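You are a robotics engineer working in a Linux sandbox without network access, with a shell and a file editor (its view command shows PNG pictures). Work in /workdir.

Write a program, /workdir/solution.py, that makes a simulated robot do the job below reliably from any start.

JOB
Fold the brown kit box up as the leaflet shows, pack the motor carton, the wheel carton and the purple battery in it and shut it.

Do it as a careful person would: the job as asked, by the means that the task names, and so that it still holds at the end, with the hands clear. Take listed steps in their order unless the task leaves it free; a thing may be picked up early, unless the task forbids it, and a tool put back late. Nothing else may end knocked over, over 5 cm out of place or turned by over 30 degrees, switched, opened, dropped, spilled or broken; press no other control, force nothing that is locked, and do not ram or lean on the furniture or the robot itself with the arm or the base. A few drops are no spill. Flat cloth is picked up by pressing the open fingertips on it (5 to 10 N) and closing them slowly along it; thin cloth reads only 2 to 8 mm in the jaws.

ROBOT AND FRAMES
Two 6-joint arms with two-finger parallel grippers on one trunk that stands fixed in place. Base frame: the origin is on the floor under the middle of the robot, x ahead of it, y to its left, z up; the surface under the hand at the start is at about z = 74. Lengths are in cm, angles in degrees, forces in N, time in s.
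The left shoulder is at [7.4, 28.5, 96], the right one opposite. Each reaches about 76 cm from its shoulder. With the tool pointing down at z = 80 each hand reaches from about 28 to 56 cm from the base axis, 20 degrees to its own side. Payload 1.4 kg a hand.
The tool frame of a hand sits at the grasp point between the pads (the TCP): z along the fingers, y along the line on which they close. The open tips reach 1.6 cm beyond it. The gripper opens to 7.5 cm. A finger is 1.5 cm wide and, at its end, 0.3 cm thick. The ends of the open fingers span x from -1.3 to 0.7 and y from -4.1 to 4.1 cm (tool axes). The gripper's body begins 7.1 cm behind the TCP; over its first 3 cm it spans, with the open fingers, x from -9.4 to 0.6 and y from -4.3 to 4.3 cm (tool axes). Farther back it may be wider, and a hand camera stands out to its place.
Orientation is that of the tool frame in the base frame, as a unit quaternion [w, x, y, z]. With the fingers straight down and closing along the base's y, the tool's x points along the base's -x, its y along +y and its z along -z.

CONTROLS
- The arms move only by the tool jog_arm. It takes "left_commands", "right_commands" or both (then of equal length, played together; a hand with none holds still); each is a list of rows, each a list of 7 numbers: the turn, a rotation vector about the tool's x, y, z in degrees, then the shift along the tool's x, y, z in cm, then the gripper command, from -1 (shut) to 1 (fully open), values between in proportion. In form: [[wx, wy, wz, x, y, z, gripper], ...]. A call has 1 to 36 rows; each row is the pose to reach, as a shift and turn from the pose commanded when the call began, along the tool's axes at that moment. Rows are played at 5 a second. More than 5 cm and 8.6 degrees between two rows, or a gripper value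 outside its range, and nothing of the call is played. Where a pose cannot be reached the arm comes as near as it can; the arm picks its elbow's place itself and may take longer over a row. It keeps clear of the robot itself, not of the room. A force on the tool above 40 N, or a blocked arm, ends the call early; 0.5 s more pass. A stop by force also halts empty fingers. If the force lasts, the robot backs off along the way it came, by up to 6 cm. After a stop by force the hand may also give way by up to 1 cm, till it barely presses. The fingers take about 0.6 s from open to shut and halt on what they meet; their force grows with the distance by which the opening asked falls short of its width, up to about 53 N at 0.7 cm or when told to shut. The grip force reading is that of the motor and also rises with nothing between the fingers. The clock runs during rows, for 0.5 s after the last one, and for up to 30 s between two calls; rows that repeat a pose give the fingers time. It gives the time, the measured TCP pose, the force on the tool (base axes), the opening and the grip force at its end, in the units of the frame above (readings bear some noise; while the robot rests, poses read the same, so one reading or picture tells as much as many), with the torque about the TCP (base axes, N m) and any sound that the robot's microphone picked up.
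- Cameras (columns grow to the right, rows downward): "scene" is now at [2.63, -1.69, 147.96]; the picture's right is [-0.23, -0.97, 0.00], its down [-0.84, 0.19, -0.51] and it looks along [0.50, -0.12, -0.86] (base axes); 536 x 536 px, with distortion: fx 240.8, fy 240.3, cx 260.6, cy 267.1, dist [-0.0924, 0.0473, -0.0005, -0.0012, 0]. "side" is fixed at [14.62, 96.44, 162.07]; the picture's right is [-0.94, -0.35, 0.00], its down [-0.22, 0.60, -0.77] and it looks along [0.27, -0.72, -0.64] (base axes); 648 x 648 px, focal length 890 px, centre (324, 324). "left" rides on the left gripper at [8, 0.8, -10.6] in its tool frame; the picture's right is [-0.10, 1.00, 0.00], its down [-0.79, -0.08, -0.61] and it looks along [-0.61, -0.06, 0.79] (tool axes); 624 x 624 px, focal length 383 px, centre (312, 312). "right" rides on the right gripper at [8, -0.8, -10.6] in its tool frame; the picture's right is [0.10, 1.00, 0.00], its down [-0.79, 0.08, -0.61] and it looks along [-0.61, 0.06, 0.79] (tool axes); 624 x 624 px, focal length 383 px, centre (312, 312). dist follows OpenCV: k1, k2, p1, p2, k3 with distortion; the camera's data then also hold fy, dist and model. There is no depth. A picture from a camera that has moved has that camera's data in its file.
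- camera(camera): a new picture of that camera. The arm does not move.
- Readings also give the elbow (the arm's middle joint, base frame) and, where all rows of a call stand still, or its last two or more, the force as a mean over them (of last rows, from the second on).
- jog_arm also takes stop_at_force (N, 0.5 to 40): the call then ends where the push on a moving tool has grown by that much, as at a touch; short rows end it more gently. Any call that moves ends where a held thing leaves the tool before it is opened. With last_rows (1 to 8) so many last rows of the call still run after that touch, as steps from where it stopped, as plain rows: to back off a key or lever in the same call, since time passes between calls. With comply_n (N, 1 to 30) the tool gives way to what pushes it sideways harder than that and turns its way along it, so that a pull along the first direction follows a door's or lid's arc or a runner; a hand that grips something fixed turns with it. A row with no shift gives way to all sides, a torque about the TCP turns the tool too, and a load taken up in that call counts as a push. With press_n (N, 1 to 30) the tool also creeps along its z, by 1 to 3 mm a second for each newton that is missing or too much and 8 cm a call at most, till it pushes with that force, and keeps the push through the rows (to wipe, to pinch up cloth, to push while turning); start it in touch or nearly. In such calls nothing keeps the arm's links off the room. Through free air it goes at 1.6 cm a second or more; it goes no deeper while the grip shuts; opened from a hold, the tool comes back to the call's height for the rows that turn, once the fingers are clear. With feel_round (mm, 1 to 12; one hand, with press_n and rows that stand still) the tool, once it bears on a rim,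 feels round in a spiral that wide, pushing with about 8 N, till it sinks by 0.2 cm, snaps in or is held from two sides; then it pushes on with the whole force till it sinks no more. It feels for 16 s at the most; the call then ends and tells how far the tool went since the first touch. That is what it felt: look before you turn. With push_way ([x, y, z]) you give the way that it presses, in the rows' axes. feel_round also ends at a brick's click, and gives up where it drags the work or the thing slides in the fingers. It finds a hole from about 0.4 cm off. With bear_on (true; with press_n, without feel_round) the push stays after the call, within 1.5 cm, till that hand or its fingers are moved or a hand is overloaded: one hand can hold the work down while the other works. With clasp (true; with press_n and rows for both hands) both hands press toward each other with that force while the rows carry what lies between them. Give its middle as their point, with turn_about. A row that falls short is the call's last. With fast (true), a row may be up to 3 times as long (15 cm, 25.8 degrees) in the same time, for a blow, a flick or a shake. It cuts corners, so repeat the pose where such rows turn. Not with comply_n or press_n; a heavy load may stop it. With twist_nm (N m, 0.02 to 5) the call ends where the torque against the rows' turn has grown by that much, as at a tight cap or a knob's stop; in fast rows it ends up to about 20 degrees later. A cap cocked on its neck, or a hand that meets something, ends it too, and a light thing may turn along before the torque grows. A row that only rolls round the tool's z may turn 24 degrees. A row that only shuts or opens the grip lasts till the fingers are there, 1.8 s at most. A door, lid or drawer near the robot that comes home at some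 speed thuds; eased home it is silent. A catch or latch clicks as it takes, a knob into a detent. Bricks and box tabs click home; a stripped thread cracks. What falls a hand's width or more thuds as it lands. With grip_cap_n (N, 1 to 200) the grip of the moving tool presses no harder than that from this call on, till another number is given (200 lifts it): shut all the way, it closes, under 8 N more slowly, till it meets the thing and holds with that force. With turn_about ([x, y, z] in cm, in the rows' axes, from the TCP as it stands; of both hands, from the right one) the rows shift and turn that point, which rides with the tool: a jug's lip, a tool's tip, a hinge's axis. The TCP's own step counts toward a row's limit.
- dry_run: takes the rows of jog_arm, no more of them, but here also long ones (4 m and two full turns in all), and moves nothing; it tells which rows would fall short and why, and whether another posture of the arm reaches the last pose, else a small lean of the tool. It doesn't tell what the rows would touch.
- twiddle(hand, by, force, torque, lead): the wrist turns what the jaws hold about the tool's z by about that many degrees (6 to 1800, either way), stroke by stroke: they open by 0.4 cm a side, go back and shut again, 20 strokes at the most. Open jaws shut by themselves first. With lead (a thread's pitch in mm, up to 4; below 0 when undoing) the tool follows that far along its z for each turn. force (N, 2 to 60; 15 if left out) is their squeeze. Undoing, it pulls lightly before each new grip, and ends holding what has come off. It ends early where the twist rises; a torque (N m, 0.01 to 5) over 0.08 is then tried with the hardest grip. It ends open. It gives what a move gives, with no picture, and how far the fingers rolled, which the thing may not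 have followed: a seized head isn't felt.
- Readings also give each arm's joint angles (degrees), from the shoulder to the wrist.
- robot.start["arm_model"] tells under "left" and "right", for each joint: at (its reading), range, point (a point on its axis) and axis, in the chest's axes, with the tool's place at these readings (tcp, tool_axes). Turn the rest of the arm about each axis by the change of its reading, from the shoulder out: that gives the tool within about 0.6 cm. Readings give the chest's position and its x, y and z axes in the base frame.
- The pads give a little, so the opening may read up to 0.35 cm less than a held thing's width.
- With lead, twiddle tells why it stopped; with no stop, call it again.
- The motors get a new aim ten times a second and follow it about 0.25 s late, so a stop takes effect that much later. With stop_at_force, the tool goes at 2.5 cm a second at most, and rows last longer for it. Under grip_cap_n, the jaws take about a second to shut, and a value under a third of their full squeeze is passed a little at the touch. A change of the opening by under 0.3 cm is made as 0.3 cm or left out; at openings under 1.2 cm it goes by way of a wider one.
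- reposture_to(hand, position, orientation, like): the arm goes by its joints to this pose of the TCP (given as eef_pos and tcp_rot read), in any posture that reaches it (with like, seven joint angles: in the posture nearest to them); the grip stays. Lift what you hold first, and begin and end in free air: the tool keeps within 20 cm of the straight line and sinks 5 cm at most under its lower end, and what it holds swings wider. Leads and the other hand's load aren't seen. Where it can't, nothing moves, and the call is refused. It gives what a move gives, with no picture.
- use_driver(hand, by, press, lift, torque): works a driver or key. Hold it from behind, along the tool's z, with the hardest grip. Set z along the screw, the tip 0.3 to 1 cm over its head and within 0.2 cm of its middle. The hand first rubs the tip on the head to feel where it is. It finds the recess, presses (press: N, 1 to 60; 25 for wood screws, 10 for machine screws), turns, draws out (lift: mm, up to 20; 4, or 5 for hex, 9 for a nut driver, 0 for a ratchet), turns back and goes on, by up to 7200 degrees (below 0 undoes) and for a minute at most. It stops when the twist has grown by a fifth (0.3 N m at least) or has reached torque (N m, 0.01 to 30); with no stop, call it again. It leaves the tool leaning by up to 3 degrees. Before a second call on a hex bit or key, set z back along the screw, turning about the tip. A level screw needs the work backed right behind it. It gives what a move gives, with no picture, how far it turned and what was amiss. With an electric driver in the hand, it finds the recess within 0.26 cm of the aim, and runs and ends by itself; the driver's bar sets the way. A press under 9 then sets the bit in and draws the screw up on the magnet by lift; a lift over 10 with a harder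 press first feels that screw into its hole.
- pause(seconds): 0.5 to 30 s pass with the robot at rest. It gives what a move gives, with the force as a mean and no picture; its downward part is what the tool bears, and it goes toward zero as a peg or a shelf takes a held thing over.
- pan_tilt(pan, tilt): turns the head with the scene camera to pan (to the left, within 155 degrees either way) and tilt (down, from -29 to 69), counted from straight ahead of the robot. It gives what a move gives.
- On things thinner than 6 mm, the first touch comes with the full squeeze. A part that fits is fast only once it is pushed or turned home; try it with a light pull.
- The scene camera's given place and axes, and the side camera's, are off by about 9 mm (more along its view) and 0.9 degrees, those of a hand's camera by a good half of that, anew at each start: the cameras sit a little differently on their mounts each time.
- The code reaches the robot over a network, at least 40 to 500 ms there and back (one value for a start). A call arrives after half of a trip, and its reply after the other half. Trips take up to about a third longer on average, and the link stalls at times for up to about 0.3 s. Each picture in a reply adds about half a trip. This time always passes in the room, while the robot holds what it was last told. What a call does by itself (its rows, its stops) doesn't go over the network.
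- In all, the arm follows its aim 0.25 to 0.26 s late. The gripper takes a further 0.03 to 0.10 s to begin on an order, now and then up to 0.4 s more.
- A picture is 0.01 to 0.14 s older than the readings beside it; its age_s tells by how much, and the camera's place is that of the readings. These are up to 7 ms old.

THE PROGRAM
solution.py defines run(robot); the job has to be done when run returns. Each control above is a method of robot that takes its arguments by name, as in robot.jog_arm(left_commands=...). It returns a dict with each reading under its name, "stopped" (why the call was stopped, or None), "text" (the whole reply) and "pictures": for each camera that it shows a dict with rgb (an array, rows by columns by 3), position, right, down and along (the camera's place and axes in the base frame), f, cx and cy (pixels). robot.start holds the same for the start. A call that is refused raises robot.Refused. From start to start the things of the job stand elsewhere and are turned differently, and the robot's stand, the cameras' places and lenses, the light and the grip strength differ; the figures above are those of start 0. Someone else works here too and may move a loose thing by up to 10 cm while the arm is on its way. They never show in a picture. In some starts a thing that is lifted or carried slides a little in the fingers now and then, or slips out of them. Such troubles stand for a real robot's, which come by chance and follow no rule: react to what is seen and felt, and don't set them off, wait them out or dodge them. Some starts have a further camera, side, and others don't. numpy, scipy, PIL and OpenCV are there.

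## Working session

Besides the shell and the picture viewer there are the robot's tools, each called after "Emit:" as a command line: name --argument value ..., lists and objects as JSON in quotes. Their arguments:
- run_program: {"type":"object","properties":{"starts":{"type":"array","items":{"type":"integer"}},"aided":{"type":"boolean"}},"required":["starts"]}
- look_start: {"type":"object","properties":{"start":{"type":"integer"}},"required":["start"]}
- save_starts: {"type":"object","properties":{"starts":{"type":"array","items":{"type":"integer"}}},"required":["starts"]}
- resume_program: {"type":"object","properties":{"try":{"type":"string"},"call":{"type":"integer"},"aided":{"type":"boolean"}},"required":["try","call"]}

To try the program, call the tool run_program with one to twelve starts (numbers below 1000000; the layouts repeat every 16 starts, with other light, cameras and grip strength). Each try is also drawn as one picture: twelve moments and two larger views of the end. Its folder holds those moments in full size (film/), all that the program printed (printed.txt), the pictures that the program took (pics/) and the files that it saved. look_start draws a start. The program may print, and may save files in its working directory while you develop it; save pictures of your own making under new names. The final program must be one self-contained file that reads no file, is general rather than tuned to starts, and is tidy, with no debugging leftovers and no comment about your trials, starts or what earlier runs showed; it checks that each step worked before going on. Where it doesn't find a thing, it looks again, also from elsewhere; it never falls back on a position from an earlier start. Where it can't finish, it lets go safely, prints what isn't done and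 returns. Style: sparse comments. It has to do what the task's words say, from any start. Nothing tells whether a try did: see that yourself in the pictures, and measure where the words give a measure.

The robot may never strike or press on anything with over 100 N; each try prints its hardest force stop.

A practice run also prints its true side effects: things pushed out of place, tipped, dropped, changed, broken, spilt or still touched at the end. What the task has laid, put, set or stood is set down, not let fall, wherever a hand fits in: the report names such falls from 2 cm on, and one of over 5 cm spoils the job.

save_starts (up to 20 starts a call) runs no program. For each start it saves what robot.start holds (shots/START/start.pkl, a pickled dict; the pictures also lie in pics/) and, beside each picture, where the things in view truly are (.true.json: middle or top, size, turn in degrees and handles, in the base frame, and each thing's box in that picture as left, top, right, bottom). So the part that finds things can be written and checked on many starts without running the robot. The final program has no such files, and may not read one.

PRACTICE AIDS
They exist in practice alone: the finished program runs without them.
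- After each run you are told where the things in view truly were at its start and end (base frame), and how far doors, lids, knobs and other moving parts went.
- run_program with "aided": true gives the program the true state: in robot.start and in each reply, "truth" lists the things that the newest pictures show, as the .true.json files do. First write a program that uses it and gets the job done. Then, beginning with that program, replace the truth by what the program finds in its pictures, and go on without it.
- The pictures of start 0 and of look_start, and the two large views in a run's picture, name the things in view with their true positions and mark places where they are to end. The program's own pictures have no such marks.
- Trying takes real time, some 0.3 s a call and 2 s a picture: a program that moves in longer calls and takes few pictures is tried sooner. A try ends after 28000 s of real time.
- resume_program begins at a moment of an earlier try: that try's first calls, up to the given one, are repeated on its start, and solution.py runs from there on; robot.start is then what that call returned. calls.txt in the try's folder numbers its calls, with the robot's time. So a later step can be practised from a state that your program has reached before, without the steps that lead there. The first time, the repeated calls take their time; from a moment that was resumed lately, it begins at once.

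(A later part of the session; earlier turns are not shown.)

```bash
cd /workdir && cat dev/pack.py; cat dev/item.py
```

```text
SPOTS = {'motor carton': (3.8, 0.8), 'wheel carton': (-3.4, 3.2), 'purple battery': (-3.4, -2.8)}


def item_grip(point, heading, tilt, gap, side=0.0):
    """The jaws about a thing on the surface at that point, with the fingers pointing along the heading and down."""
    ahead = rot(Z, heading) @ X
    R = rot(ahead, side) @ tool(ahead * sin(tilt) - Z * cos(tilt), -ahead)
    return Aim(point + 1.15 * Z, R, gap, at=V(-0.2, 0, 1.0))


def crowding(grip, obstacles):
    """How many of the points lie where the fingers go."""
    x, y, z = ((obstacles - grip.tcp) @ grip.R).T
    return ((z < 1.9) & (x < 1.1) & (x > 0.93 * z - 3.2) & (abs(abs(y) - grip.gap / 2 - 0.25) < 0.7)).sum()


def choose_grip(arm, item, obstacles, margin):
    """The grip on the thing that is in reach, least crowded and least askew, and the width that it shuts on."""
    options = []
    for quarter, tilt, side, spare in itertools.product(range(4), (15, 22, 29, 36), (0, 9, -9, 18, -18), (2.4, 1.2)):
        width = item.size[1 - quarter % 2]
        grip = item_grip(item.foot, item.yaw + 90 * quarter, tilt, min(width + spare, OPEN), side)
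        lack = margin - min(arm.margin(grip), arm.margin(grip.shifted(8 * Z)))
        cost = abs(side) * width ** 2 / 90 + abs(tilt - 22) / 14 + 0.2 * width + 2 * (width > 5.5) - spare + np.interp(lack, (-2, 0, 8, 200), (0, 0.5, 6, 40))
        cost += 2 * min(crowding(grip, obstacles), 3) + 0.5 * (np.linalg.norm(rotvec(arm.aim.R.T @ grip.R)) > 25)
        options.append((cost, len(options), grip, width))
    return min(options)[2:]


def choose_spot(box, item, width, others):
    """The free place in the box that is nearest to the one meant for the thing."""
    half, taken = V(width, item.size[:2].sum() - width) / 2, box.local(others)[:, :2]
    shifts = np.array(list(itertools.product(np.arange(-10, 10.1, 0.5), repeat=2)))
    spots = [p for p in SPOTS[item.name] + shifts if (abs(p - (0, 0.4)) + half < (7.3, 6.1)).all()]
    cost = lambda p: (abs(taken - p) < half + (1.5, 0.7)).all(1).sum() + 0.1 * np.linalg.norm(p - SPOTS[item.name])
    return box.at(*min(spots, key=cost), CARD)


def find(body, box, item):
    """Looks over the table from several places till the thing shows."""
    for x, y, heading in (33, -27, 0), (30, -30, -35), (41, -22, 10), (30, -8, 20), (*box.at(0, -12, 0)[:2], 80):
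        ahead = rot(Z, heading) @ X
        body.swing(right=Aim((x, y, TABLE + 22), tool(0.25 * ahead - Z, -ahead), OPEN))
        if item.sight([body.view('right'), body.view('scene')], body.table):
            return
    raise Trouble(f'the {item} was not found')


def approach(body, box, item, obstacles):
    """Brings the right hand over the thing till it is seen to lie where the fingers will go down."""
    arm, fill = body.arm['right'], 0
    for _ in range(6):
        if item.foot is None:
            find(body, box, item)
        grip, width = choose_grip(arm, item, obstacles, 8 + 2 * box.tries['pack ' + item.name])
        above = grip.shifted(-3 * grip.R[:, 2] + 5 * Z)
        if fill > 0.3 and np.linalg.norm(arm.aim.tcp - above.tcp) < 2.5 and np.linalg.norm(rotvec(arm.aim.R.T @ above.R)) < 25:
            return grip, width
        body.swing(right=above.but(gap=OPEN))
        fill = item.sight([body.view('right')], body.table)
        if not fill:
            item.foot = None
    raise Trouble(f'the {item} could not be made out')


def lay_down(body, item, grip, obstacles):
    """Lays a thing that stands on end on its side, with a push at its top to where there is most room."""
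    way = max((rot(Z, item.yaw + 90 * k) @ X for k in range(4)), key=lambda w: np.linalg.norm(obstacles - item.foot - 5 * w, axis=1).min())
    top = grip.but(gap=0).shifted((item.size[2] - 1.8) * Z)
    item.foot = None
    body.go(right=[top.shifted(4 * Z - 4.5 * way), top.shifted(-4.5 * way), top.shifted(2 * way), top.shifted(2 * way + 5 * Z)], step=1.0)


def pack(body, box, item, items):
    arm, walls = body.arm['right'], box.outline()
    others = np.vstack([np.zeros((0, 3))] + [other.top() for other in items if other is not item and other.foot is not None])
    obstacles = np.vstack([walls[walls[:, 2] > TABLE + 1.2], others])
    grip, width = approach(body, box, item, obstacles)
    if item.packed(box):
        return
    if item.size[2] > HEADROOM:
        return lay_down(body, item, grip, obstacles)
    item.laid, held = False, grip.but(gap=0)
    holds = lambda: abs(arm.gap - width + 0.1) < 0.7
    body.go(right=[grip.shifted(4 * Z), grip], step=1.2, hold=1, spare=0.4)
    body.go(right=held, hold=6, grip_cap_n=30)
    state(body, box, f'gripped {width}', 'right')  #DEV
    spot = choose_spot(box, item, width, others)
    down = item_grip(spot, box.place[2] + 90, 24, 0)
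    try:
        for aims, options in (held.shifted(7 * Z), {}), (down.shifted(7.5 * Z), {'by_joints': True}), ([down.shifted(Z), down.but(F=-3 * Z)], {'step': 0.8}):
            if holds():
                body.go(right=aims, hold=2, **options)
    except Trouble:
        if holds():
            body.go(right=[arm.aim.but(gap=0).shifted(2 * Z), held.shifted(7 * Z), held], hold=2)
        raise
    state(body, box, 'set', 'right')  #DEV
    if not holds():
        raise Trouble(f'the {item} is not in the fingers')
    free = down.but(gap=min(width + 1.4, OPEN))
    body.go(right=[down, free, free, free.shifted(4 * Z), free.shifted(8 * Z)], rows=2, grip_cap_n=200)
    item.foot, item.yaw, item.laid = spot, box.place[2] + 90 * (width == item.size[1]), True


ITEMS = {'motor carton': (6.2, 3.2, 3.0), 'wheel carton': (4.4, 4.4, 2.4), 'purple battery': (4.8, 2.6, 1.7)}
HEADROOM = 4.5
CUBE = np.array(list(itertools.product((-0.5, 0.5), (-0.5, 0.5), (0, 1))))


def hues(view):
    """How much redder and bluer than the wood each pixel is, and where the colour of each thing shows."""
    c = np.log(cv2.GaussianBlur(view.rgb.astype(np.float32), (0, 0), 1.1 if view.arm else 0.7) + 8)
    hue = c[..., ::2] - c[..., 1:2]
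    red, blue = np.moveaxis(hue - np.median(hue[view.free > 0], 0), 2, 0)
    masks = (red > 0.33) & (blue < 0.45), (blue < -0.4) & (abs(red) < 0.17), (blue > 0.48) & (red > -0.15)
    return red, blue, {name: mask & ~view.blind for name, mask in zip(ITEMS, masks)}


def hull(shape, points):
    return cv2.fillConvexPoly(np.zeros(shape, np.uint8), cv2.convexHull(np.round(points * 8).astype(np.int32)), 1, shift=3)


class Item:
    """A thing to pack: its length, width and height as it lies, the middle of its underside, and its turn."""
    def __init__(s, name):
        s.name, s.size, s.foot, s.yaw, s.laid = name, V(*ITEMS[name]), None, 0.0, False

    def __str__(s):
        return s.name

    def corners(s):
        return s.foot + CUBE * s.size @ rot(Z, s.yaw).T

    def top(s):
        return s.foot + np.array(list(itertools.product(*[np.linspace(-0.5, 0.5, 6)] * 2, [1]))) * s.size @ rot(Z, s.yaw).T

    def packed(s, box):
        """Whether it was set down in the box, clear of where wings and flap go; after some tries it is enough that it lies inside."""
        lenient = box.tries['pack ' + s.name] > 3
        if s.foot is None or s.size[2] > HEADROOM:
            return False
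        return (s.laid or lenient) and (abs(box.local(s.corners())[:, :2] - (0, 0.4)) < V(7.9, 7) + lenient).all()

    def patch(s, view, mask, table):
        """The middle of the largest patch of its colour on the table, if there is one."""
        P = np.stack(np.broadcast_arrays(*np.meshgrid(np.arange(table.edge - 2, 76, 0.25), np.arange(table.end - 3, 48, 0.25)), TABLE + 2), -1)
        shown = view.sample(mask.astype(np.float32), view.project(P)) * ((P - view.p) @ view.R[:, 2] > 5)
        dense = cv2.GaussianBlur(shown, (0, 0), 7)
        if dense.max() > 0.05:
            near = P[(shown > 0.3) & (np.linalg.norm(P - P.reshape(-1, 3)[dense.argmax()], axis=2) < 7)]
            return np.percentile(near, (3, 97), axis=0).mean(0) if len(near) else None

    def fit(s, view, table):
        """Fits its outline to what differs from the surroundings in a view: how fully that fills it, its place and its size."""
        red, blue, masks = hues(view)
        point = s.patch(view, masks[s.name], table)
        coloured = point is not None
        if not coloured:
            point = s.foot
        if point is None or (point - view.p) @ view.R[:, 2] < 12:
            return 0, None, s.size * 0
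        around = lambda r: view.project(V(*point[:2], TABLE) + CUBE * (2 * r, 2 * r, 4))
        low, high = around(6).min(0).astype(int), around(6).max(0).astype(int)
        pixels = np.stack(np.meshgrid(*map(np.arange, low, high)), -1)
        crop = lambda image: view.sample(image.astype(np.float32), pixels)
        bins = tuple(np.clip((crop(c) + 1.6) * 25, 0, 79).astype(int) for c in (red, blue))
        shown = crop(np.ones_like(red) * ~view.blind)
        ring = shown * (hull(shown.shape, around(3.8) - low) == 0)
        usual = np.zeros((80, 80))
        np.add.at(usual, bins, ring / max(ring.sum(), 1))
        odds = np.clip(np.log(0.004 / (cv2.GaussianBlur(usual, (0, 0), 0.8)[bins] + 1e-9)), -0.8, 0.8) * shown
        odds[crop(sum(masks.values())) > 0] = -1
        own = np.argwhere((cv2.morphologyEx(crop(masks[s.name]), cv2.MORPH_OPEN, np.ones((2, 2))) > 0) & (hull(shown.shape, around(5) - low) > 0))
        if len(own):
            odds[hull(odds.shape, own[:, ::-1]) > 0] = 1

        def cover(x, size):
            corners = view.project(V(*x[:2], TABLE + CARD) + CUBE * size @ rot(Z, 20 * x[2]).T) - low
            return hull(odds.shape, corners) + 2 * hull(odds.shape, corners[1::2])
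        cost = lambda x, size: -(odds * cover(x, size)).sum()
        outline = lambda x, size: (odds * (cover(x, size) > 0)).sum()
        fill = lambda x, size: -cost(x, size) / max(cover(x, size).sum(), 1)

        def best(*size):
            starts = sorted((V(*point[:2], turn) for turn in np.arange(0, 9, 0.75)), key=lambda x: cost(x, size))[:3]
            fits = [minimize(cost, x, (size,), 'Nelder-Mead', options=dict(initial_simplex=x + 0.8 * np.eye(4, 3), xatol=0.04, fatol=np.inf)) for x in starts]
            return min(fits, key=lambda fit: fit.fun).x, V(*size)
        a, b, c = ITEMS[s.name]
        flat, on_side, on_end = best(a, b, c), best(a, c, b), best(b, c, a)
        found = flat if cost(*flat) <= 0.9 * cost(*on_side) else on_side
        if view.arm and fill(*on_end) > 0.85 and outline(*on_end) > 1.1 * outline(*found):
            found = on_end
        share = fill(*found)
        return (max(share, 0.05) if coloured else share * (share > 0.5)) * (1 if view.arm else 0.6), *found

    def sight(s, views, table):
        """Takes its place from the view that shows it best, and tells how well that is. A poor view only counts if it has moved."""
        fill, x, size = max((s.fit(view, table) for view in views), key=lambda found: (found[2][2] > HEADROOM, found[0]))
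        note_item(s, fill, x, size, views)  #DEV
        if fill > 0.4 or fill and (s.foot is None or np.linalg.norm(x[:2] - s.foot[:2]) > 3.5):
            s.foot, s.yaw, s.size = V(*x[:2], TABLE + CARD), 20 * x[2], size
        return fill
```

```bash
cd /workdir && cat dev/kin.py dev/model.py dev/see.py
```

```text
import collections
import contextlib
import itertools
import math
import re

import cv2
import numpy as np
from scipy.fft import fft2, ifft2
from scipy.optimize import least_squares, minimize
from scipy.spatial.transform import Rotation as Rot

X, Y, Z = np.eye(3)
DOWN = np.diag([-1.0, 1.0, -1.0])
HANDS = ('left', 'right')
SIDE = {'left': 1.0, 'right': -1.0}
LIMITS = np.array([[-148, 173], [-56, 118], [35, 175], [-88, 88], [2, 178], [-118, 118]], float)
V = lambda *a: np.array(a, float)


def quat_R(q):
    return Rot.from_quat([q[1], q[2], q[3], q[0]]).as_matrix()


def R_quat(R):
    q = Rot.from_matrix(R).as_quat()
    return [float(v) for v in (q[3], q[0], q[1], q[2])]


def unit(v):
    v = np.asarray(v, float)
    return v / np.linalg.norm(v)


def rot(axis, deg):
    return cv2.Rodrigues(unit(axis) * math.radians(deg))[0]


def rotvec(R):
    return np.degrees(Rot.from_matrix(R).as_rotvec())


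TOOL0 = np.array([[0, 0, 1.0], [0, 1, 0], [-1, 0, 0]])


def fk(h, q, links=False):
    s = SIDE[h]
    R1 = rot(Z, -s * q[0])
    sh = V(6, 30 * s, 96) + R1 @ V(2, 0, 0)
    el = sh + R1 @ rot(Y, q[1]) @ V(0, 0, 26.4)
    R3 = R1 @ rot(Y, q[1] + q[2] - 90)
    j4 = el + R3 @ V(24.5, 0, 6)
    R4 = R3 @ rot(Y, q[3])
    w = j4 + R4 @ V(7.4, 0, 0)
    R = R4 @ rot(Z, s * (q[4] - 90)) @ rot(X, -s * q[5]) @ TOOL0
    p = w + R @ V(4.4, 0, 16.63)
    return (p, R, (sh, el, j4, w, R4)) if links else (p, R)


def ik(h, p, R):
    s = SIDE[h]
    w = p - R @ V(4.4, 0, 16.63) - V(6, 30 * s, 96)
    yaw = math.degrees(math.atan2(w[1], w[0]))
    Rl = rot(Z, -yaw) @ R
    z = Rl[:, 2]
    side = math.degrees(math.asin(np.clip(z[1], -1, 1)))
    pitch = math.atan2(-z[2], z[0])
    r = math.hypot(w[0], w[1]) - 2 - 7.4 * math.cos(pitch)
    u = w[2] + 7.4 * math.sin(pitch)
    a, b, d = 26.4, math.hypot(24.5, 6), math.hypot(r, u)
    if d > a + b - 0.05 or d < 5:
        return None
    q2 = 90 - math.degrees(math.atan2(u, r) + math.acos((a * a + d * d - b * b) / (2 * a * d)))
    q3 = 180 - math.degrees(math.acos((a * a + b * b - d * d) / (2 * a * b))) + math.degrees(math.atan2(6, 24.5))
    pitch = math.degrees(pitch)
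    M = (rot(Y, pitch) @ rot(Z, side)).T @ Rl @ TOOL0.T
    roll = math.degrees(math.atan2(M[2, 1], M[1, 1]))
    return V(-s * yaw, q2, q3, pitch + 90 - q2 - q3, 90 + s * side, -s * roll)


def margin(h, p, R):
    q = ik(h, p, R)
    return -99.0 if q is None else float(min((q - LIMITS[:, 0]).min(), (LIMITS[:, 1] - q).min()))


def jacobian(h, q):
    p, R = fk(h, q)
    J = np.zeros((6, 6))
    for j in range(6):
        p2, R2 = fk(h, q + 0.01 * np.eye(6)[j])
        J[:3, j] = (p2 - p) / 0.01
        J[3:, j] = rotvec(R2 @ R.T) / 0.01
    return J


def turned(vector):
    return cv2.Rodrigues(np.radians(np.asarray(vector, float)))[0]


def tool(z, x):
    """The tool's axes with the fingers along z and the camera's side towards x."""
    z = unit(z)
    x = unit(np.asarray(x, float) - z * (z @ x))
    return np.column_stack([x, np.cross(z, x), z])

# The kit box in its own frame: u across, v towards the lid, w up, from the middle of the floor's underside.
CARD = 0.3


def _panels():
    both = lambda half: half + [(-u, v) for u, v in half[::-1]]
    P = {
        'floor': (None, None, both([(9.15, -8.65), (9.15, 8.62)])),
        'front wall': ('floor', (0, -8.65, 0, -1), both([(9.22, -13.45), (9.22, -8.65)])),
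        'wall top': ('front wall', (0, -13.45, 0, -1), both([(8.85, -14.15), (8.85, -13.45)])),
        'inner wall': ('wall top', (0, -14.15, 0, -1), both([(3.2, -18.6), (3.4, -19.0), (6.6, -19.0), (6.8, -18.6), (8.6, -18.6), (8.8, -14.15)])),
        'back wall': ('floor', (0, 8.62, 0, 1), both([(9.15, 8.62), (9.15, 13.5)])),
        'lid': ('back wall', (0, 13.5, 0, 1), both([(8.7, 13.5), (8.7, 29.75)])),
        'lid flap': ('lid', (0, 29.75, 0, 1), both([(8.2, 29.75), (7.0, 33.7)])),
    }
    for name, s in (('left', -1), ('right', 1)):
        m = lambda pts: [(s * u, v) for u, v in pts][::s]
        P[name + ' side'] = ('floor', (s * 9.15, 0, s, 0), m([(9.15, -8.3), (13.95, -8.3), (13.95, 8.33), (9.15, 8.33)]))
        P[name + ' front ear'] = (name + ' side', (0, -8.3, 0, -1), m([(9.4, -14.2), (12.7, -14.2), (13.7, -12.3), (13.7, -8.3), (9.4, -8.3)]))
        P[name + ' back ear'] = (name + ' side', (0, 8.33, 0, 1), m([(9.4, 8.33), (13.7, 8.33), (13.7, 12.0), (12.7, 13.8), (9.4, 13.8)]))
        P[name + ' lid wing'] = ('lid', (s * 8.7, 0, s, 0), m([(8.7, 14.1), (9.8, 14.5), (11.4, 16.15), (12.65, 18.4), (12.65, 27.5), (8.7, 29.0)]))
    return {n: (p, h, np.array(q, float)) for n, (p, h, q) in P.items()}


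PANELS = _panels()
NAMES = list(PANELS)
SLOTS = [np.array([(s * 3.15, -8.25), (s * 3.15, -7.72), (s * 6.85, -7.72), (s * 6.85, -8.25)][::s]) for s in (-1, 1)]


def frames(angles):
    """For each panel the turn and shift that take it from the flat blank to its place. Angles may be arrays."""
    F = {'floor': (np.eye(3), np.zeros(3))}
    for n, (parent, hinge, _) in PANELS.items():
        if parent:
            R, t = F[parent]
            u, v, du, dv = hinge
            at, K = V(u, v, CARD / 2), np.array([[0, 0, -du], [0, 0, -dv], [du, dv, 0]])
            a = np.radians(angles.get(n, 0.0))[..., None, None]
            H = np.eye(3) + np.sin(a) * K + (1 - np.cos(a)) * (K @ K)
            F[n] = R @ H, t + (R @ (at - H @ at)[..., None])[..., 0]
    return F


def _sites(step=1.3):
    """Short pieces of the cut edges and creases: panel, middle, half length as a vector, and the child for a crease."""
    out = []
    for k, (n, (parent, hinge, poly)) in enumerate(PANELS.items()):
        for ring in [poly] + (SLOTS if n == 'floor' else []):
            for a, b in zip(ring, np.roll(ring, -1, 0)):
                length = np.linalg.norm(b - a)
                count = max(1, round(length / step))
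                for i in range(count if length > 0.8 else 0):
                    mid = a + (b - a) * (i + 0.5) / count
                    on = [c for c, (p, h, _) in PANELS.items() if n in (c, p) and h and abs((mid - h[:2]) @ h[2:]) < 0.01]
                    if n not in on:
                        out.append((k, *mid, CARD / 2, *((b - a) / count / 2), 0, NAMES.index(on[0]) if on else -1))
    out = np.array(out)
    return out[:, 0].astype(int), out[:, 1:4], out[:, 4:7], out[:, 7].astype(int)


SITE_PANEL, SITE_AT, SITE_HALF, SITE_CHILD = _sites()


def inside(poly, q):
    a, b = poly[:, None], np.roll(poly, -1, 0)[:, None]
    with np.errstate(divide='ignore', invalid='ignore'):
        cross = ((a[..., 1] > q[:, 1]) != (b[..., 1] > q[:, 1])) & (
            q[:, 0] < a[..., 0] + (q[:, 1] - a[..., 1]) * (b[..., 0] - a[..., 0]) / (b[..., 1] - a[..., 1]))
    return cross.sum(0) % 2 == 1


def hidden(F, eye, P, slack=0.5):
    """Which of the points P some panel hides from the eye."""
    out, far = False, np.linalg.norm(P - eye, axis=-1)
    for n, (R, t) in F.items():
        e, q = np.broadcast_arrays((eye - t)[..., None, :] @ R, (P - t[..., None, :]) @ R)
        with np.errstate(divide='ignore', invalid='ignore'):
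            s = (CARD / 2 - e[..., 2]) / (q[..., 2] - e[..., 2])
        cut = (s > 0) & ((1 - s) * far > slack) & (abs(q[..., 2] - CARD / 2) > 0.2)
        if cut.any():
            cut[cut] = inside(PANELS[n][2], e[cut][:, :2] + (q[cut] - e[cut])[:, :2] * s[cut][:, None])
        out = out | cut
    return out

WOOD = V(1, 0.78, 0.52)


class View:
    """A picture with its camera; R holds the camera's right, down and along as columns."""
    def __init__(s, pic):
        s.rgb = pic['rgb']
        s.p, s.R = np.array(pic['position'], float), np.array([pic['right'], pic['down'], pic['along']], float).T
        s.K = np.array([[pic['f'], 0, pic['cx']], [0, pic.get('fy', pic['f']), pic['cy']], [0, 0, 1]], float)
        if 'dist' in pic:
            s.rgb = cv2.undistort(s.rgb, s.K, np.array(pic['dist'], float))
        c = cv2.GaussianBlur(s.rgb.astype(np.float32), (0, 0), 0.6)
        s.grey = np.log(c[..., :2].mean(2) + 10)
        s.free = np.ones(s.grey.shape, np.uint8)

    def project(s, P, pose=None):
        p, R = pose or (s.p, s.R)
        q = (P - p) @ R
        return q[..., :2] / np.maximum(q[..., 2:], 1e-3) * s.K.diagonal()[:2] + s.K[:2, 2]

    def ground(s, uv, z):
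        d = np.concatenate([(uv - s.K[:2, 2]) / s.K.diagonal()[:2], np.ones_like(uv[..., :1])], -1) @ s.R.T
        return s.p + d * (z - s.p[2]) / d[..., 2:]

    def sample(s, image, uv):
        flat = uv.reshape(len(uv), -1, 2).astype(np.float32)
        return cv2.remap(image, flat, None, cv2.INTER_LINEAR, borderMode=cv2.BORDER_CONSTANT).reshape(uv.shape[:-1])


def placed(angles):
    F = frames(angles)
    R = np.array([F[n][0] for n in NAMES])[SITE_PANEL]
    t = np.array([F[n][1] for n in NAMES])[SITE_PANEL]
    return F, R, np.einsum('nij,nj->ni', R, SITE_AT) + t


class Edges:
    """How well the picture shows each piece of edge, at offsets across its expected place."""
    def __init__(s, view, pose, angles, reach, which=None):
        eye = pose[0]
        F, R, P = placed(angles)
        half, up = np.einsum('nij,nj->ni', R, SITE_HALF), R[:, :, 2]
        out = np.cross(half, up)
        out /= np.linalg.norm(out, axis=1, keepdims=True)
        look = eye - P
        face = np.sign((look * up).sum(1))
        crease = SITE_CHILD >= 0
        bend = np.array([angles.get(n, 0.0) for n in NAMES])[SITE_CHILD] * crease
        shows = ~crease & ((look * out).sum(1) > 0)
        s.lift = np.where(shows, 0, face * CARD / 2)[:, None] * up
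        s.lift -= (crease * face * CARD / 2 * np.tan(np.radians(np.clip(bend, 0, 100)) / 2))[:, None] * out
        P = P + s.lift
        uv = view.project(P, pose)
        along = (view.project(P + half, pose) - view.project(P - half, pose)) / 2
        length = np.linalg.norm(along, axis=1)
        normal = along[:, ::-1] * [-1, 1] / (length[:, None] + 1e-6)
        across = lambda d: abs(((view.project(P + d, pose) - uv) * normal).sum(1))
        width = np.where(crease, across(0.3 * out), shows * across(CARD / 2 * up))
        ok = (((P - eye) @ pose[1][:, 2]) > 4) & (length > 1.5) & (view.sample(view.free, uv) > 0)
        ok &= ~crease | (abs((look * up).sum(1)) > 0.15 * np.linalg.norm(look, axis=1))
        if which is not None:
            ok &= which
        ok[ok] = ~hidden(F, eye, P[ok])
        s.view, s.ids = view, np.flatnonzero(ok)
        s.uv, s.normal, s.lift = uv[ok], normal[ok], s.lift[ok]
        s.offsets = np.arange(-reach, reach + 0.1, 0.5)
        if not ok.any():
            s.odds = np.zeros((0, len(s.offsets)))
            return
        pad = 16
        steps = np.arange(-reach - pad / 2, reach + pad / 2 + 0.1, 0.5)
        grid = (s.uv[:, None, None] + steps[:, None, None] * s.normal[:, None, None]
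                + np.linspace(-0.85, 0.85, 9)[:, None] * along[ok][:, None, None])
        strips, seen = view.sample(view.grey, grid), view.sample(view.free, grid).min(2) > 0
        grey, rough = strips.mean(2), strips.std(2)
        rows, mid = np.arange(len(grey))[:, None], np.arange(len(s.offsets)) + pad
        at = lambda k, of=grey: of[rows, mid + k]
        flank = np.clip(np.round(2 * width[ok] + 3), 4, pad).astype(int)[:, None]
        core = np.clip(np.round(width[ok]), 1, 4).astype(int)[:, None]
        line = np.minimum(at(flank), at(-flank)) - (at(core) + at(0) + at(-core)) / 3
        step = abs(at(2) + at(3) - at(-2) - at(-3) - 0.3 * (at(8) - at(-8))) / 2
        flat = (crease & (bend < 20))[ok, None]
        sure = (shows & (width > 0.6))[ok, None]
        strength = np.where(flat, line / 0.018, np.where(sure, np.maximum(line / 0.05, np.minimum(step / 0.04, 0.8)),
                                                         np.maximum(line / 0.05, step / 0.025)))
        strength = np.maximum(strength, 0)
        odds = 0.05 + strength ** 2 / (1 + strength ** 2) * (1 + 0.15 * np.minimum(strength, 6))
        flutes = at(0, rough) - np.maximum(at(flank, rough), at(-flank, rough))
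        odds += sure * np.clip(flutes / 0.05 - 0.4, 0, 3)
        s.odds = np.where(at(0, seen) & at(flank, seen) & at(-flank, seen), odds, 0.2)

    def shift(s, pose, P):
        return ((s.view.project(P[s.ids] + s.lift, pose) - s.uv) * s.normal).sum(1)

    def match(s, shift, sigma):
        """The likely offset of each piece near the given one, and its weight."""
        near = np.exp(-0.5 * ((s.offsets - shift[:, None]) / sigma) ** 2)
        w = near * s.odds ** 2
        total = w.sum(1) + 1e-9
        level = total / (near.sum(1) + 1e-9)
        return (w * s.offsets).sum(1) / total, level / (level + 0.1)

    def score(s, shift):
        k = np.clip(np.round((shift - s.offsets[0]) * 2), 0, len(s.offsets) - 1).astype(int)
        return np.log(s.odds[np.arange(len(k)), k] / 0.2)


def refine(views, state, x0, spread, sigmas=(6, 4, 3, 2, 1.5, 1), which=None):
    """Fits x to the edges in the views; state(x) gives each camera's pose in the box's frame, and the angles."""
    x = np.array(x0, float)
    for sigma in sigmas:
        poses, angles = state(x)
        edges = [Edges(v, p, angles, np.ceil(3 * sigma + 2), which) for v, p in zip(views, poses)]

        def shifts(x):
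            poses, angles = state(x)
            P = placed(angles)[2]
            return [e.shift(p, P) for e, p in zip(edges, poses)]
        zero = np.concatenate(shifts(x))
        J = np.array([np.concatenate(shifts(x + 0.01 * d)) - zero for d in np.eye(len(x))]).T / 0.01
        cuts, dx = np.cumsum([len(e.ids) for e in edges])[:-1], np.zeros(len(x))
        for _ in range(8):
            now = np.split(J @ dx, cuts)
            aim, w = map(np.concatenate, zip(*[e.match(d, sigma) for e, d in zip(edges, now)]))
            w = w / (1.0 + 0.3 * sigma ** 2)
            info = J.T @ (J * w[:, None])
            new = np.linalg.solve(info + np.diag(spread ** -2.0), J.T @ (w * aim) + (x0 - x) / spread ** 2)
            dx += 1.5 * (new - dx)
        x += dx
    scores = [e.score(d) for e, d in zip(edges, np.split(J @ dx, cuts))]
    return x, info, edges, scores


def balance(view):
    """The gains that undo the camera's colour cast, from the card and wood in the middle of the table."""
    uv = view.project(np.array(list(itertools.product(np.arange(30, 50, 0.5), np.arange(-8, 30, 0.5), [TABLE]))))
    colours = np.transpose([view.sample(view.rgb[..., k], uv) for k in range(3)])
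    colours = colours[colours[:, 0] > 0]
    if not len(colours):
        raise Trouble('the table does not show')
    usual = np.median(colours[colours[:, 0] > 0.6 * np.percentile(colours[:, 0], 80)], 0) + 1
    return usual[0] * WOOD / usual


def cardish(view, gains):
    """Corrects the view's colours, and leaves out what is not coloured like card or wood."""
    view.rgb = cv2.transform(view.rgb, np.diag(gains))
    c = cv2.GaussianBlur(view.rgb.astype(np.float32), (0, 0), 1.5)
    warm = (c[..., 0] - c[..., 2]) / (c[..., 0] + 8)
    other = cv2.morphologyEx((warm < 0.3).astype(np.uint8), cv2.MORPH_OPEN, np.ones((7, 7)))
    view.free = 1 - cv2.dilate(other, np.ones((7, 7)))
    return view


def search(view, middle, reach, yaws, scale, count=4):
    """The likeliest places (x, y, yaw) of the flat blank within reach of middle."""
    n = cv2.getOptimalDFTSize(int(2 * (reach + 36) * scale))
    axis = (np.arange(n) - n // 2) / scale
    P = np.stack([*np.meshgrid(middle[0] + axis, middle[1] + axis), np.full((n, n), middle[2] + CARD)], -1)
    uv = view.project(P)
    seen = cv2.erode(view.sample(view.free, uv) * ((P - view.p) @ view.R[:, 2] > 3), np.ones((5, 5)))
    g = cv2.GaussianBlur(view.sample(cv2.GaussianBlur(view.grey, (0, 0), 0.1 + scale / 4), uv), (0, 0), 0.3 * scale)
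    xx, yy, xy = (cv2.Sobel(g, -1, *d, ksize=3) for d in ((2, 0), (0, 2), (1, 1)))
    lines = (xx - yy + 2j * xy) * (xx + yy > 0) * seen
    lines /= abs(lines) + 4 * np.median(abs(lines[lines != 0])) if lines.any() else 1
    spectrum = fft2(lines.astype(np.complex64))
    at = np.concatenate([SITE_AT + t * SITE_HALF for t in (-0.75, -0.25, 0.25, 0.75)]) @ [1, 1j, 0]
    way = np.tile(SITE_HALF @ [1, 1j, 0], 4)
    near = abs(axis) <= reach
    found = []
    for yaw in yaws:
        turn = np.exp(1j * np.radians(yaw))
        q, pattern = at * turn * scale, np.zeros((n, n), np.complex64)
        np.add.at(pattern, (np.round(q.imag).astype(int), np.round(q.real).astype(int)), -(way * turn) ** 2 / abs(way))
        fit = ifft2(spectrum * fft2(pattern).conj()).real[near][:, near]
        i, j = np.unravel_index(fit.argmax(), fit.shape)
        found.append((fit[i, j], middle[0] + axis[near][j], middle[1] + axis[near][i], yaw))
    best = []
    for _, *x in sorted(found, reverse=True):
        if all((abs(np.subtract(x, b)) > (2, 2, 3)).any() for b in best):
            best.append(np.array(x))
    return best[:count]
```

```bash
cd /workdir && cat dev/look.py; sed -n 370,612p dev/job.py
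```

```text
WAYS = 12


def line_maps(view):
    """Per direction, the log odds that an edge of the model belongs at each pixel: a tolerant map and a sharp one."""
    stroke, tolerances = (2.9, (6, 3)) if view.arm else (1.8, (2, 1))
    g = cv2.GaussianBlur(view.grey, (0, 0), 0.9)
    gx, gy, xx, xy, yy = (cv2.Sobel(g, -1, *d, ksize=3) for d in ((1, 0), (0, 1), (2, 0), (1, 1), (0, 2)))
    free, maps = view.free.astype(np.float32), np.zeros((2, WAYS, *g.shape), np.float16)
    blur = lambda a, sigma: cv2.blur(cv2.blur(a, (int(1.2 * sigma) * 2 + 1,) * 2), (int(1.2 * sigma) * 2 + 1,) * 2)
    cover = {sigma: blur(free, sigma) + 1e-3 for sigma in (16, *tolerances)}
    mean = lambda a, sigma: blur(a * free, sigma) / cover[sigma]
    u, v = np.mgrid[-5:6, -5:6][::-1]
    for k, way in enumerate(np.arange(WAYS) * np.pi / WAYS):
        c, s = math.cos(way), math.sin(way)
        kernel = np.exp(-0.5 * ((u * c + v * s) / stroke) ** 2 - 0.5 * ((v * c - u * s) / 0.4) ** 2).astype(np.float32)
        kernel *= kernel > 0.1
        along = lambda a: cv2.filter2D(cv2.filter2D(a, -1, kernel), -1, kernel) / kernel.sum() ** 2
        strength = cv2.magnitude(along(c * gy - s * gx) / 2, np.maximum(along(s * s * xx - 2 * s * c * xy + c * c * yy), 0) * 1.5)
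        strength = np.maximum(strength - 0.35 * abs(along(c * gx + s * gy)), 0) / 0.05
        odds = 1 - 1 / (1 + strength * strength * strength)
        usual = mean(odds, 16) + 0.08
        maps[:, k] = [np.log(0.45 + mean(odds, t) / usual) * free for t in tolerances]
    return maps


def lookup(view, maps, ends):
    """What the maps give for pieces of edge, from their two ends in the camera's frame."""
    a, b = (q[..., :2] / np.maximum(q[..., 2:], 1) * view.K.diagonal()[:2].astype(q.dtype) for q in ends)
    d, at = b - a, ((a + b) / 2 + view.K[:2, 2] + 0.5).astype(int)
    way = np.round(np.arctan2(d[..., 1], d[..., 0]) * (WAYS / np.pi)).astype(int) % WAYS
    within = ((at >= 0) & (at < maps.shape[:0:-1])).all(-1)
    at *= within[..., None]
    return maps[way, at[..., 1], at[..., 0]].astype(np.float32) * within * np.minimum(np.hypot(d[..., 0], d[..., 1]) / 11, 1)


def pieces(angles):
    """The panels' frames, and the middle and half length of each piece of edge."""
    F, middles, halves = frames(angles), [], []
    shape = np.broadcast_shapes(*map(np.shape, angles.values()))
    for k, (R, t) in enumerate(F.values()):
        R = np.broadcast_to(R, shape + (3, 3)).swapaxes(-1, -2)
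        middles.append(SITE_AT[SITE_PANEL == k] @ R + t[..., None, :])
        halves.append(SITE_HALF[SITE_PANEL == k] @ R)
    return F, np.concatenate(middles, -2), np.concatenate(halves, -2)


def rate(views, poses, angles, level):
    """How well the views show the box with these angles, which may be arrays of guesses."""
    F, P, half = pieces(angles)
    fit = sum((lookup(v, v.maps[level], [(P + s * half - p) @ R for s in (-1, 1)]) * ~hidden(F, p, P)).sum(-1) for v, (p, R) in zip(views, poses))
    return fit + 20 * np.minimum(P[..., 2].min(-1) + 0.5, 0)


def sweep(views, box, reach, step, turns, level, count=1):
    """The likeliest places of the box around its present one."""
    F, P, half = pieces(box.angles)
    axis = np.arange(-reach, reach + 0.01, step)
    shifts = np.array(list(itertools.product(axis, axis, [0])))
    fits = np.zeros((len(turns), len(shifts)))
    for view in views:
        shown = np.flatnonzero(~hidden(F, box.local(view.p), P))[::1 + (len(shifts) > 200)]
        for fit, turn in zip(fits, turns):
            b = box.moved(*(box.place + (0, 0, turn)), box.tilt)
            ends = [((P[shown] + s * half[shown]) @ b.R.T + b.o - view.p) @ view.R for s in (-1, 1)]
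            fit += lookup(view, view.maps[level], [q.astype(np.float32) + (shifts @ view.R).astype(np.float32)[:, None] for q in ends]).sum(1)
    places = (box.place + shifts + np.reshape(turns, (-1, 1, 1)) * Z).reshape(-1, 3)
    fits, best = fits.ravel(), []
    for _ in range(count):
        best.append(places[fits.argmax()])
        fits[(abs(places - best[-1]) < (2.5, 2.5, 7)).all(1)] = -np.inf
    return best


RANGES = {'side': (0, 126), 'ear': (-56, 126), 'front wall': (0, 91), 'wall top': (0, 91), 'inner wall': (0, 101),
          'back wall': (-8, 91), 'lid': (-20, 97), 'flap': (-56, 121), 'wing': (-8, 121)}
RANGES = {n: next(r for k, r in RANGES.items() if n.endswith(k)) for n in NAMES[1:]}


def seen_from(views, box):
    return [(box.local(v.p), box.R.T @ v.R) for v in views]


def surprise(expected, angles):
    """The cost of angles that lie far from all that are expected."""
    values, weight = expected
    return weight * np.log1p((np.abs(np.subtract.outer(angles, values)).min(-1) / 7) ** 2)


def bend(views, box, expected, level):
    """Tries each crease over its whole range, and chained ones in pairs; an angle that is not expected has to show clearly."""
    poses = seen_from(views, box)
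    pairs = [p for p in (('back wall', 'lid'), ('front wall', 'wall top'), ('wall top', 'inner wall')) if set(p) <= set(expected) and not level]
    for names in pairs + [(n,) for n in expected]:
        axes = [np.arange(*RANGES[n], 6 if len(names) == 2 else 4 - level) for n in names]
        if len(names) == 2:
            axes = [a[surprise(expected[n], a) < 5.6] for a, n in zip(axes, names)]
        guesses = dict(zip(names, (g.ravel() for g in np.meshgrid(*(np.r_[a, box.angles[n]] for a, n in zip(axes, names))))))
        fit = rate(views, poses, {**box.angles, **guesses}, level) - sum(surprise(expected[n], a) for n, a in guesses.items())
        box.angles.update({n: a[fit.argmax()] for n, a in guesses.items()})


def polish(views, box, loose, sigmas):
    """Fits place and angles to the edges, allowing for small errors in the cameras' poses. Returns the edges' scores."""
    n = 3 + len(loose)

    def state(x):
        b = box.moved(*x[:3], box.tilt)
        return ([(p + d[:3], R @ turned(d[3:])) for (p, R), d in zip(seen_from(views, b), x[n:].reshape(-1, 6))],
                {**box.angles, **dict(zip(loose, x[3:]))})
    x = np.r_[box.place, [box.angles[k] for k in loose], np.zeros(6 * len(views))]
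    spread = np.concatenate([(1, 1, 3), [3] * len(loose), *[np.repeat((0.15 if v.arm else 0.3, 0.3), 3) for v in views]])
    x, info, _, scores = refine(views, state, x, spread, sigmas)
    box.move(*x[:3], box.tilt)
    box.angles.update(zip(loose, x[3:]))
    return scores


def perceive(views, box, expected, reach=12, turn=15):
    """The state of the box that fits the views best, searched for around the given one, and how well its edges show."""
    for v in views:
        v.maps = line_maps(v)
    found = []
    for place in sweep(views, box, reach, 1.0, np.arange(-turn, turn + 1, 3), 0, 2):
        b = box.moved(*place)
        b.move(*sweep(views, b, 1.5, 0.5, np.arange(-3, 3.1, 1.5), 0)[0])
        bend(views, b, expected, 0)
        b.move(*sweep(views, b, 0.75, 0.25, np.arange(-2, 2.1, 1), 1)[0])
        found.append((rate(views, seen_from(views, b), b.angles, 1) - sum(surprise(e, b.angles[n]) for n, e in expected.items()), len(found), b))
    b = max(found)[2]
    bend(views, b, expected, 1)
    for v in views:
        del v.maps
    return b, np.concatenate(polish(views, b, list(expected), (4, 3, 2, 1.5, 1))).mean()


def expectations(box, before, trouble):
    """For each crease that can move: its angles before and after the step, and how much it takes to believe another."""
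    loose = [n for n in box.angles if ('lid' not in n if before['inner wall'] < 85 else n not in LOCKED)]
    return {n: ((before[n], box.angles[n]), 1.5 if before[n] != box.angles[n] else 2.5 if trouble else 4.5) for n in loose}


def overlook(box, hand, x=-7):
    """A place above the box from which the hand's camera looks along it."""
    height = max(TABLE + 20, box.outline()[:, 2].max() + 7) if hand == 'left' else TABLE + 20
    y = box.place[1] + 17 * SIDE[hand] + 2 + 10 * (hand == 'left' and x > 0 and box.angles['inner wall'] > 85)
    return Aim((min(box.place[0] + x, 47 + 2 * SIDE[hand]), y, height), tool(V(0.1, 0, -1), V(x / 50, SIDE[hand], 0)), OPEN)


def take_views(body, box, stations):
    low = {h: arm.aim.eased() for h, arm in body.arm.items() if arm.aim.p[2] < TABLE + 9}
    if low:
        body.go(**{h: aim.shifted(0, 3 * SIDE[h], TABLE + 10 - aim.p[2]) for h, aim in low.items()})
    views = []
    for x in stations:
        body.swing(**{h: overlook(box, h, x) for h in HANDS})
        views += [body.view(camera) for camera in HANDS + ('scene',) * (not views)]
    return views


def look(body, box, before, trouble):
    """Brings the belief about the box up to date. Where it fits poorly or stands far off, the hands look again from elsewhere."""
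    expected = expectations(box, before, trouble)
    for stations, reach, turn in ((5, -7), 12, 15), ((3, -4), 14, 36), ((7, -9), 24, 72):
        try:
            views = take_views(body, box, stations)
        except Trouble as why:
            print(f'look: {why}')
            body.recover()
            continue
        found, quality = perceive(views, box, expected, reach, turn)
        note_look(body, box, found, quality, views)  #DEV
        near = not off(found, box.place, 5, 12)
        if quality > 0.7:
            box.move(*found.place)
            box.angles = found.angles
        if quality > (0.95 if reach < 13 else 0.7) and (near or reach > 20):
            return views
        expected = {n: ((*values, box.angles[n]), min(weight, 1.5)) for n, (values, weight) in expected.items()}
    raise Trouble('the box could not be made out')

@contextlib.contextmanager
def holding(body, box, goal=None):
    """The right hand shuts on the doubled front wall and moves the box to the goal. Whatever happens then, it sets the box down again."""
    grip = box_grip(box)
    body.swing(right=grip.eased(7 * Z).but(gap=4))
    body.go(right=grip.eased().but(gap=4), step=1.2)
    body.go(right=grip, hold=4, grip_cap_n=200)
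    state(body, box, 'taken', 'right')  #DEV
    if not 0.55 < body.arm['right'].gap < 1.35 or np.linalg.norm(body.arm['right'].place() - grip.p) > 2.5:
        raise Trouble('the front wall was missed')
    try:
        if goal is not None:
            slide(body, box, *goal)
        yield
    except Trouble:
        body.recover(['left'])
        body.arm['right'].aim = body.arm['right'].aim.but(gap=0)
        raise
    finally:
        if box.tilt:
            slide(body, box, *box.place)
        let_go(body, 'right', 4)


def move_box(body, box, goal):
    with holding(body, box, goal):
        pass


def lid_place(body, box):
    return body.table.spot(box, 39, 10, 13.5, (-12, -14), (14, 34))


def fold_back_ears(body, box):
    with holding(body, box, lid_place(body, box)):
        flatten(body, box, 'back wall')
        for side in HANDS:
            if box.angles[side + ' back ear'] < 84:
                swing_ear(body, box, side + ' back ear')


def flap_grip(box, angles, slant=38):
    """The left hand shut on the lid's flap, from its free edge."""
    box = box.folded(angles)
    c = Crease(box, 'lid flap', 0, 3.95)
    way = c.way(box.angles['lid flap'])
    return box.aim(c.o + 1.3 * way, tool(X * sin(slant) - way * cos(slant), -X), 0, (0, 0, 0), V(-0.2, 0, 1.6))


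def slope(box):
    return box.angles['back wall'] + box.angles['lid']


def take_flap(body, box):
    """Tips the box forward as far as it takes to get the lid off the table, and shuts the left hand on the flap."""
    if slope(box) + box.angles['lid flap'] < 28:
        slide(body, box, *box.place, 33 - slope(box) - box.angles['lid flap'])
    first = flap_grip(box, {'back wall': box.angles['back wall'] - box.tilt / 12})
    body.swing(left=first.shifted(-5 * first.R[:, 2] + 6 * Z).but(gap=OPEN))
    body.go(left=[first.shifted(-5 * first.R[:, 2]).but(gap=OPEN), first.but(gap=OPEN)], step=1.2)
    body.go(left=first, rows=5, hold=3)
    state(body, box, 'pinched', *HANDS)  #DEV
    if not pinching(body, 'left'):
        raise Trouble('the flap was missed')


def lead_flap(body, box, path, **options):
    """Both hands go through rows of tilt, back wall, lid and flap angles and a pull."""
    boxes = [box.moved(*box.place, row[0]) for row in path]
    pulls = [flap_grip(b, dict(zip(('back wall', 'lid', 'lid flap'), row[1:4]))).but(F=b.R @ V(0, -1, 3) * row[4]) for b, row in zip(boxes, path)]
    body.go(left=pulls, right=[box_grip(b) for b in boxes], **options)
    box.move(*box.place, path[-1][0])


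def raise_back(body, box):
    with holding(body, box, lid_place(body, box)):
        take_flap(body, box)
        rows = (0.6, 16, 9, 0, 0), (0.25, 30, 18, 0, 0), (0, 42, 26, 0, 0), (0, 58, 30, -5, 0.5), (0, 78, 34, -14, 1)
        lead_flap(body, box, [(box.tilt * share, *row) for share, *row in rows], hold=2)
        state(body, box, 'up', *HANDS)  #DEV
        lead_flap(body, box, [(0, 56, 28, 0, 0), (0, 38, 10, 0, 0)])
        let_go(body, 'left', 5)
    box.angles.update({'back wall': 36, 'lid': 4, 'lid flap': 0})


def fold_flap(body, box, top=124):
    with holding(body, box, lid_place(body, box)):
        take_flap(body, box)
        lead_flap(body, box, [(0, 33, 5, a, 0) for a in np.linspace(box.angles['lid flap'], top, 11)], hold=2)
        set_crease(body, 15)
        state(body, box, 'flap', *HANDS)  #DEV
        lead_flap(body, box, [(0, 33, 5, a, 0) for a in np.linspace(top, 76, 4)])
        let_go(body, 'left', 4)
    box.angles.update({'back wall': 35, 'lid': 4, 'lid flap': 73})


def wing_grip(box, side, angle, slant, least=0, gap=0.0, clear=0.0):
    """The left hand's outer pad on a wing of the lid, from the wing's upper end. The jaws are rolled by the least angle or more."""
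    c, up = Crease(box, side + ' lid wing', 26, 3.95), frames(box.angles)['lid'][0] @ Y
    way = c.way(max(angle, least))
    R = tool(-up * cos(slant) - way * sin(slant), -way)
    pad = V(0.6, -np.sign(R[:, 1] @ c.way(angle + 90)) * gap / 2, 1.6)
    return box.aim(c.o + 2.2 * c.way(angle) - clear * c.way(angle + 90), R, gap, (0, 0, 0), pad)


def wing_roll(arm, box, side, top=112):
    """The merit of the best roll of a wing that is in reach, the way of the open jaws to it, and the grips along the roll."""
    now, best, room = box.angles[side + ' lid wing'], (0, [], []), 3 + 3 * box.tries[f'fold wing {side}']
    for skip, slant in itertools.product((0, 15, 30, 45), (14, 4, 28, 40, -6)):
        first = now + skip
        around = wing_grip(box, side, now, slant, first, 6, 3 * cos(skip))
        approach = [around.shifted(-4.5 * around.R[:, 2]), around]
        if top - skip / 4 > best[0] + 2 and all(arm.free(aim, room) for aim in approach):
            angles = np.linspace(first, top, 10)
            grips = list(itertools.takewhile(lambda grip: arm.free(grip, 5), (wing_grip(box, side, a, slant) for a in angles)))
            if grips and angles[len(grips) - 1] - skip / 4 > best[0]:
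                approach += [wing_grip(box, side, a, slant, first, 3) for a in np.linspace(now, first, 3)]
                best = angles[len(grips) - 1] - skip / 4, approach, grips
    return best


def wing_place(body, box, side):
    """The place and tilt of the box at which the left wrist can roll that wing; None if it stands about as well."""
    table = body.table
    merit = lambda b: wing_roll(body.arm['left'], b, side)[0] - abs(b.place - box.place) @ (0.5, 0.2, 0.25) - b.tilt / 4
    places = [box.moved(*p, max(steep - slope(box), 0)) for *p, steep in itertools.product((*range(35, 44, 3), box.place[0]), (6, 10), (0, 9, 18), (38, 50))]
    places = [b for b in places if table.gap(b.place, (-10, -10), (10, 10)) > 0 and b.place[0] > table.edge + 9 and b.outline()[:, 0].min() > STAND[0] + 1.5]
    if not places:
        raise Trouble('there is no room to turn the box')
    best = max(places, key=merit)
    print('wing place', side, V(*best.place, best.tilt, merit(best), merit(box)).round())  #DEV
    return V(*best.place, best.tilt) if merit(best) > merit(box) + 3 else None


def fold_wing(body, box, side):
    """Shuts the left hand on a wing and rolls the wrist."""
    with holding(body, box, wing_place(body, box, side)):
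        _, approach, grips = wing_roll(body.arm['left'], box, side)
        if not grips:
            raise Trouble(f'the {side} wing is out of reach')
        body.swing(left=approach[0])
        body.go(left=approach[1:], step=1.2)
        body.go(left=grips[0], hold=3, grip_cap_n=50)
        body.go(left=grips[0], grip_cap_n=200)
        state(body, box, f'pinched {len(grips)}', 'left')  #DEV
        if not pinching(body, 'left'):
            raise Trouble(f'the {side} wing was missed')
        body.go(left=grips, right=box_grip(box).but(F=-10 * Z), hold=2)
        set_crease(body, 10)
        state(body, box, 'wing', *HANDS)  #DEV
        body.go(left=grips[::-1][:6])
        let_go(body, 'left', 4)
    box.angles[side + ' lid wing'] = 56


def press_wing(body, box, side):
    """One fingertip pins the lid to the table, and the shutting jaws draw the other over the wing and press it flat."""
    inward = X * SIDE[side]

    def aim(gap, down=0.0, share=0.0, pin=3.6):
        lean = np.interp(gap, (1.8, 3.0, 5, OPEN), (14, 28, 29, 11))
        R = tool(-inward * sin(lean) - Z * cos(lean), Y)
        lid, place = frames({n: box.angles[n] * share for n in ('back wall', 'lid')})['lid']
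        force = down * (np.interp(gap, (2, 3.5, 5, 6.5), (0, 0.15, 0.15, 0)) * inward - Z)
        return box.aim(lid @ (V(0, 22.5, CARD) - pin * inward) + place, R, gap, force, V(0, np.sign(R[:, 1] @ inward) * gap / 2, 1.6))
    wide = max(2.9 + 3.95 * cos(box.angles[side + ' lid wing']), 3.6)
    with holding(body, box, lid_place(body, box)):
        body.swing(left=aim(OPEN, 0, 1, wide).shifted(8 * Z))
        hover = [aim(OPEN, 0, share, pin).shifted(0.7 * Z) for share, pin in ((1, wide), (0.5, wide), (0, wide), (0, 3.3))]
        body.go(left=hover, step=1.2, hold=2)
        body.go(left=[aim(OPEN), aim(OPEN, 14)], hold=1)
        state(body, box, 'pinned', 'left')  #DEV
        over = [aim(gap, 22) for gap in np.arange(7, 1.7, -0.4)]
        body.go(left=over + over[-1:] * 5 + [aim(1.8, 12)])
        state(body, box, 'pressed', 'left')  #DEV
        body.go(left=[aim(gap, 10) for gap in (3, 4, 5, 6, OPEN)] + [aim(OPEN), aim(OPEN).shifted(9 * Z)])
    box.angles.update({side + ' lid wing': 96, 'back wall': 1, 'lid': 1})


def on_lid(box, back, lid, radius, force=0.0, ahead=0.0):
    """The left hand's shut fingertips on the outside of the lid."""
    c = Crease(box.folded({'back wall': back}), 'lid', 0, radius)
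    lean = np.interp(box.tilt + back + lid, (50, 70, 100, 180), (58, 61, 50, 25)) + box.tilt
    R = rot(X, -lean) @ tool(V(0.5, 0, -1), -X)
    return box.aim(c.at(lid) - 0.3 * c.way(lid + 90), R, 0, force * c.way(lid + 90) - ahead * Y, V(-0.2, 0, 1.6))


def round_lid(box, aim):
    """The left hand drawn back from the lid, and from there raised upright above it."""
    back = aim.eased(rot(Z, box.place[2]) @ V(0, 7, 2))
    return back, back.shifted(10 * Z).but(R=tool(V(0.2, -0.4, -1), -X))


def shoehorn(box, lean):
    """The right hand astride the front wall: the outer finger is a stop for the box, the back of the inner one leads the flap in."""
    R, gap = rot(X, lean) @ tool(V(0.3, 0, -1), -X), 1.22 + lean / 40
    return box.aim((1, -8.9, 4.2), R, gap, Y, V(-0.2, -np.sign(R[1, 1]) * gap / 2, 1.6))


def shut_lid(body, box):
    """Pushes the lid over from behind, by short moves so as to notice a jam. The shoehorn is steepened once the flap has met it."""
    back, lid = box.angles['back wall'], box.angles['lid']
    height = lambda: box.local(body.arm['left'].place())[2]
    horn = shoehorn(box, 35)
    body.swing(right=horn.eased(box.R @ V(0, -3, 6)))
    body.go(right=[horn.eased(box.R @ V(0, -1, 0.5)), horn.eased()], step=1)
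    behind = on_lid(box, back - 10, lid, 14)
    body.swing(left=round_lid(box, behind)[1])
    body.go(left=[round_lid(box, behind)[0], behind])
    if lid < 11 and box.tries['shut lid'] < 2:
        up = (back + 8, lid + 6, 13.5, 1), (62, 24, 12, 1.5), (78, 26, 9, 2.5), (90, 28, 6.5, 3.5)
    else:
        # A soft crease would fold first and set the wings on the ears, so the back wall is pushed up at its top.
        up = (back + 6, lid + 6, 13.5, 1), (50, 18, 12, 1), (55, 14, 6, 2), (60, 10, 1.5, 3.5), (74, 10, 0.8, 4), (90, 10, 0.8, 5.5), (90, 20, 3.5, 3), (90, 28, 7, 2.5)
    body.go(left=[on_lid(box, *row) for row in up], right=horn, step=1.2, hold=2)
    state(body, box, 'up', *HANDS)  #DEV
    body.go(left=[on_lid(box, 90, angle, 6.5, 4, 1.5) for angle in (35, 44, 52, 58)], step=0.7, hold=2)
    state(body, box, 'down', *HANDS)  #DEV
    clear = bool(height() < 10.1)
    for lean, angle, force, ahead in ((35, 65, 4, 1.5), (27, 72, 7, 1.5), (19, 77, 10, 1.5), (19, 78, 11, -2), (16, 79, 13, -4.5)) * clear:
        horn = shoehorn(box, lean)
        body.go(left=on_lid(box, 90, angle, 6.5, force, ahead), right=horn, rows=3, hold=2)
        state(body, box, f'lean {lean} {force}', *HANDS)  #DEV
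        if height() < 6.5:
            return press_lid(body, box, horn)
    body.go(left=[on_lid(box, *row) for row in ((90, 60, 6.5), (90, 28, 6.5), (70, 20, 9), (45, 10, 13))])
    body.go(left=list(round_lid(box, body.arm['left'].aim)), right=horn.eased(-8 * horn.R[:, 2]))
    box.angles.update({'back wall': 50, 'lid': 38} if clear else {'back wall': 29, 'lid': 16})
    raise Trouble('the lid jammed')


def press_lid(body, box, horn):
    """Draws the shoehorn out from under the lightly held lid, and only then presses the lid home."""
    box.angles.update({'back wall': 88, 'lid': 93, 'lid flap': 86})
    for angle, force, pull in (80, 6, 3.5), (78, 3, 6), (74, 2, 9):
        body.go(left=on_lid(box, 90, angle, 6.5, force), right=horn.eased(-pull * horn.R[:, 2]), rows=6, hold=2)
        state(body, box, 'drawn', *HANDS)  #DEV
        if box.local(body.arm['right'].place())[2] > 6:
            break
    body.go(left=on_lid(box, 90, 90, 6.5, 12), hold=3)
    state(body, box, 'pressed', *HANDS)  #DEV
    leave(body, 10)
```

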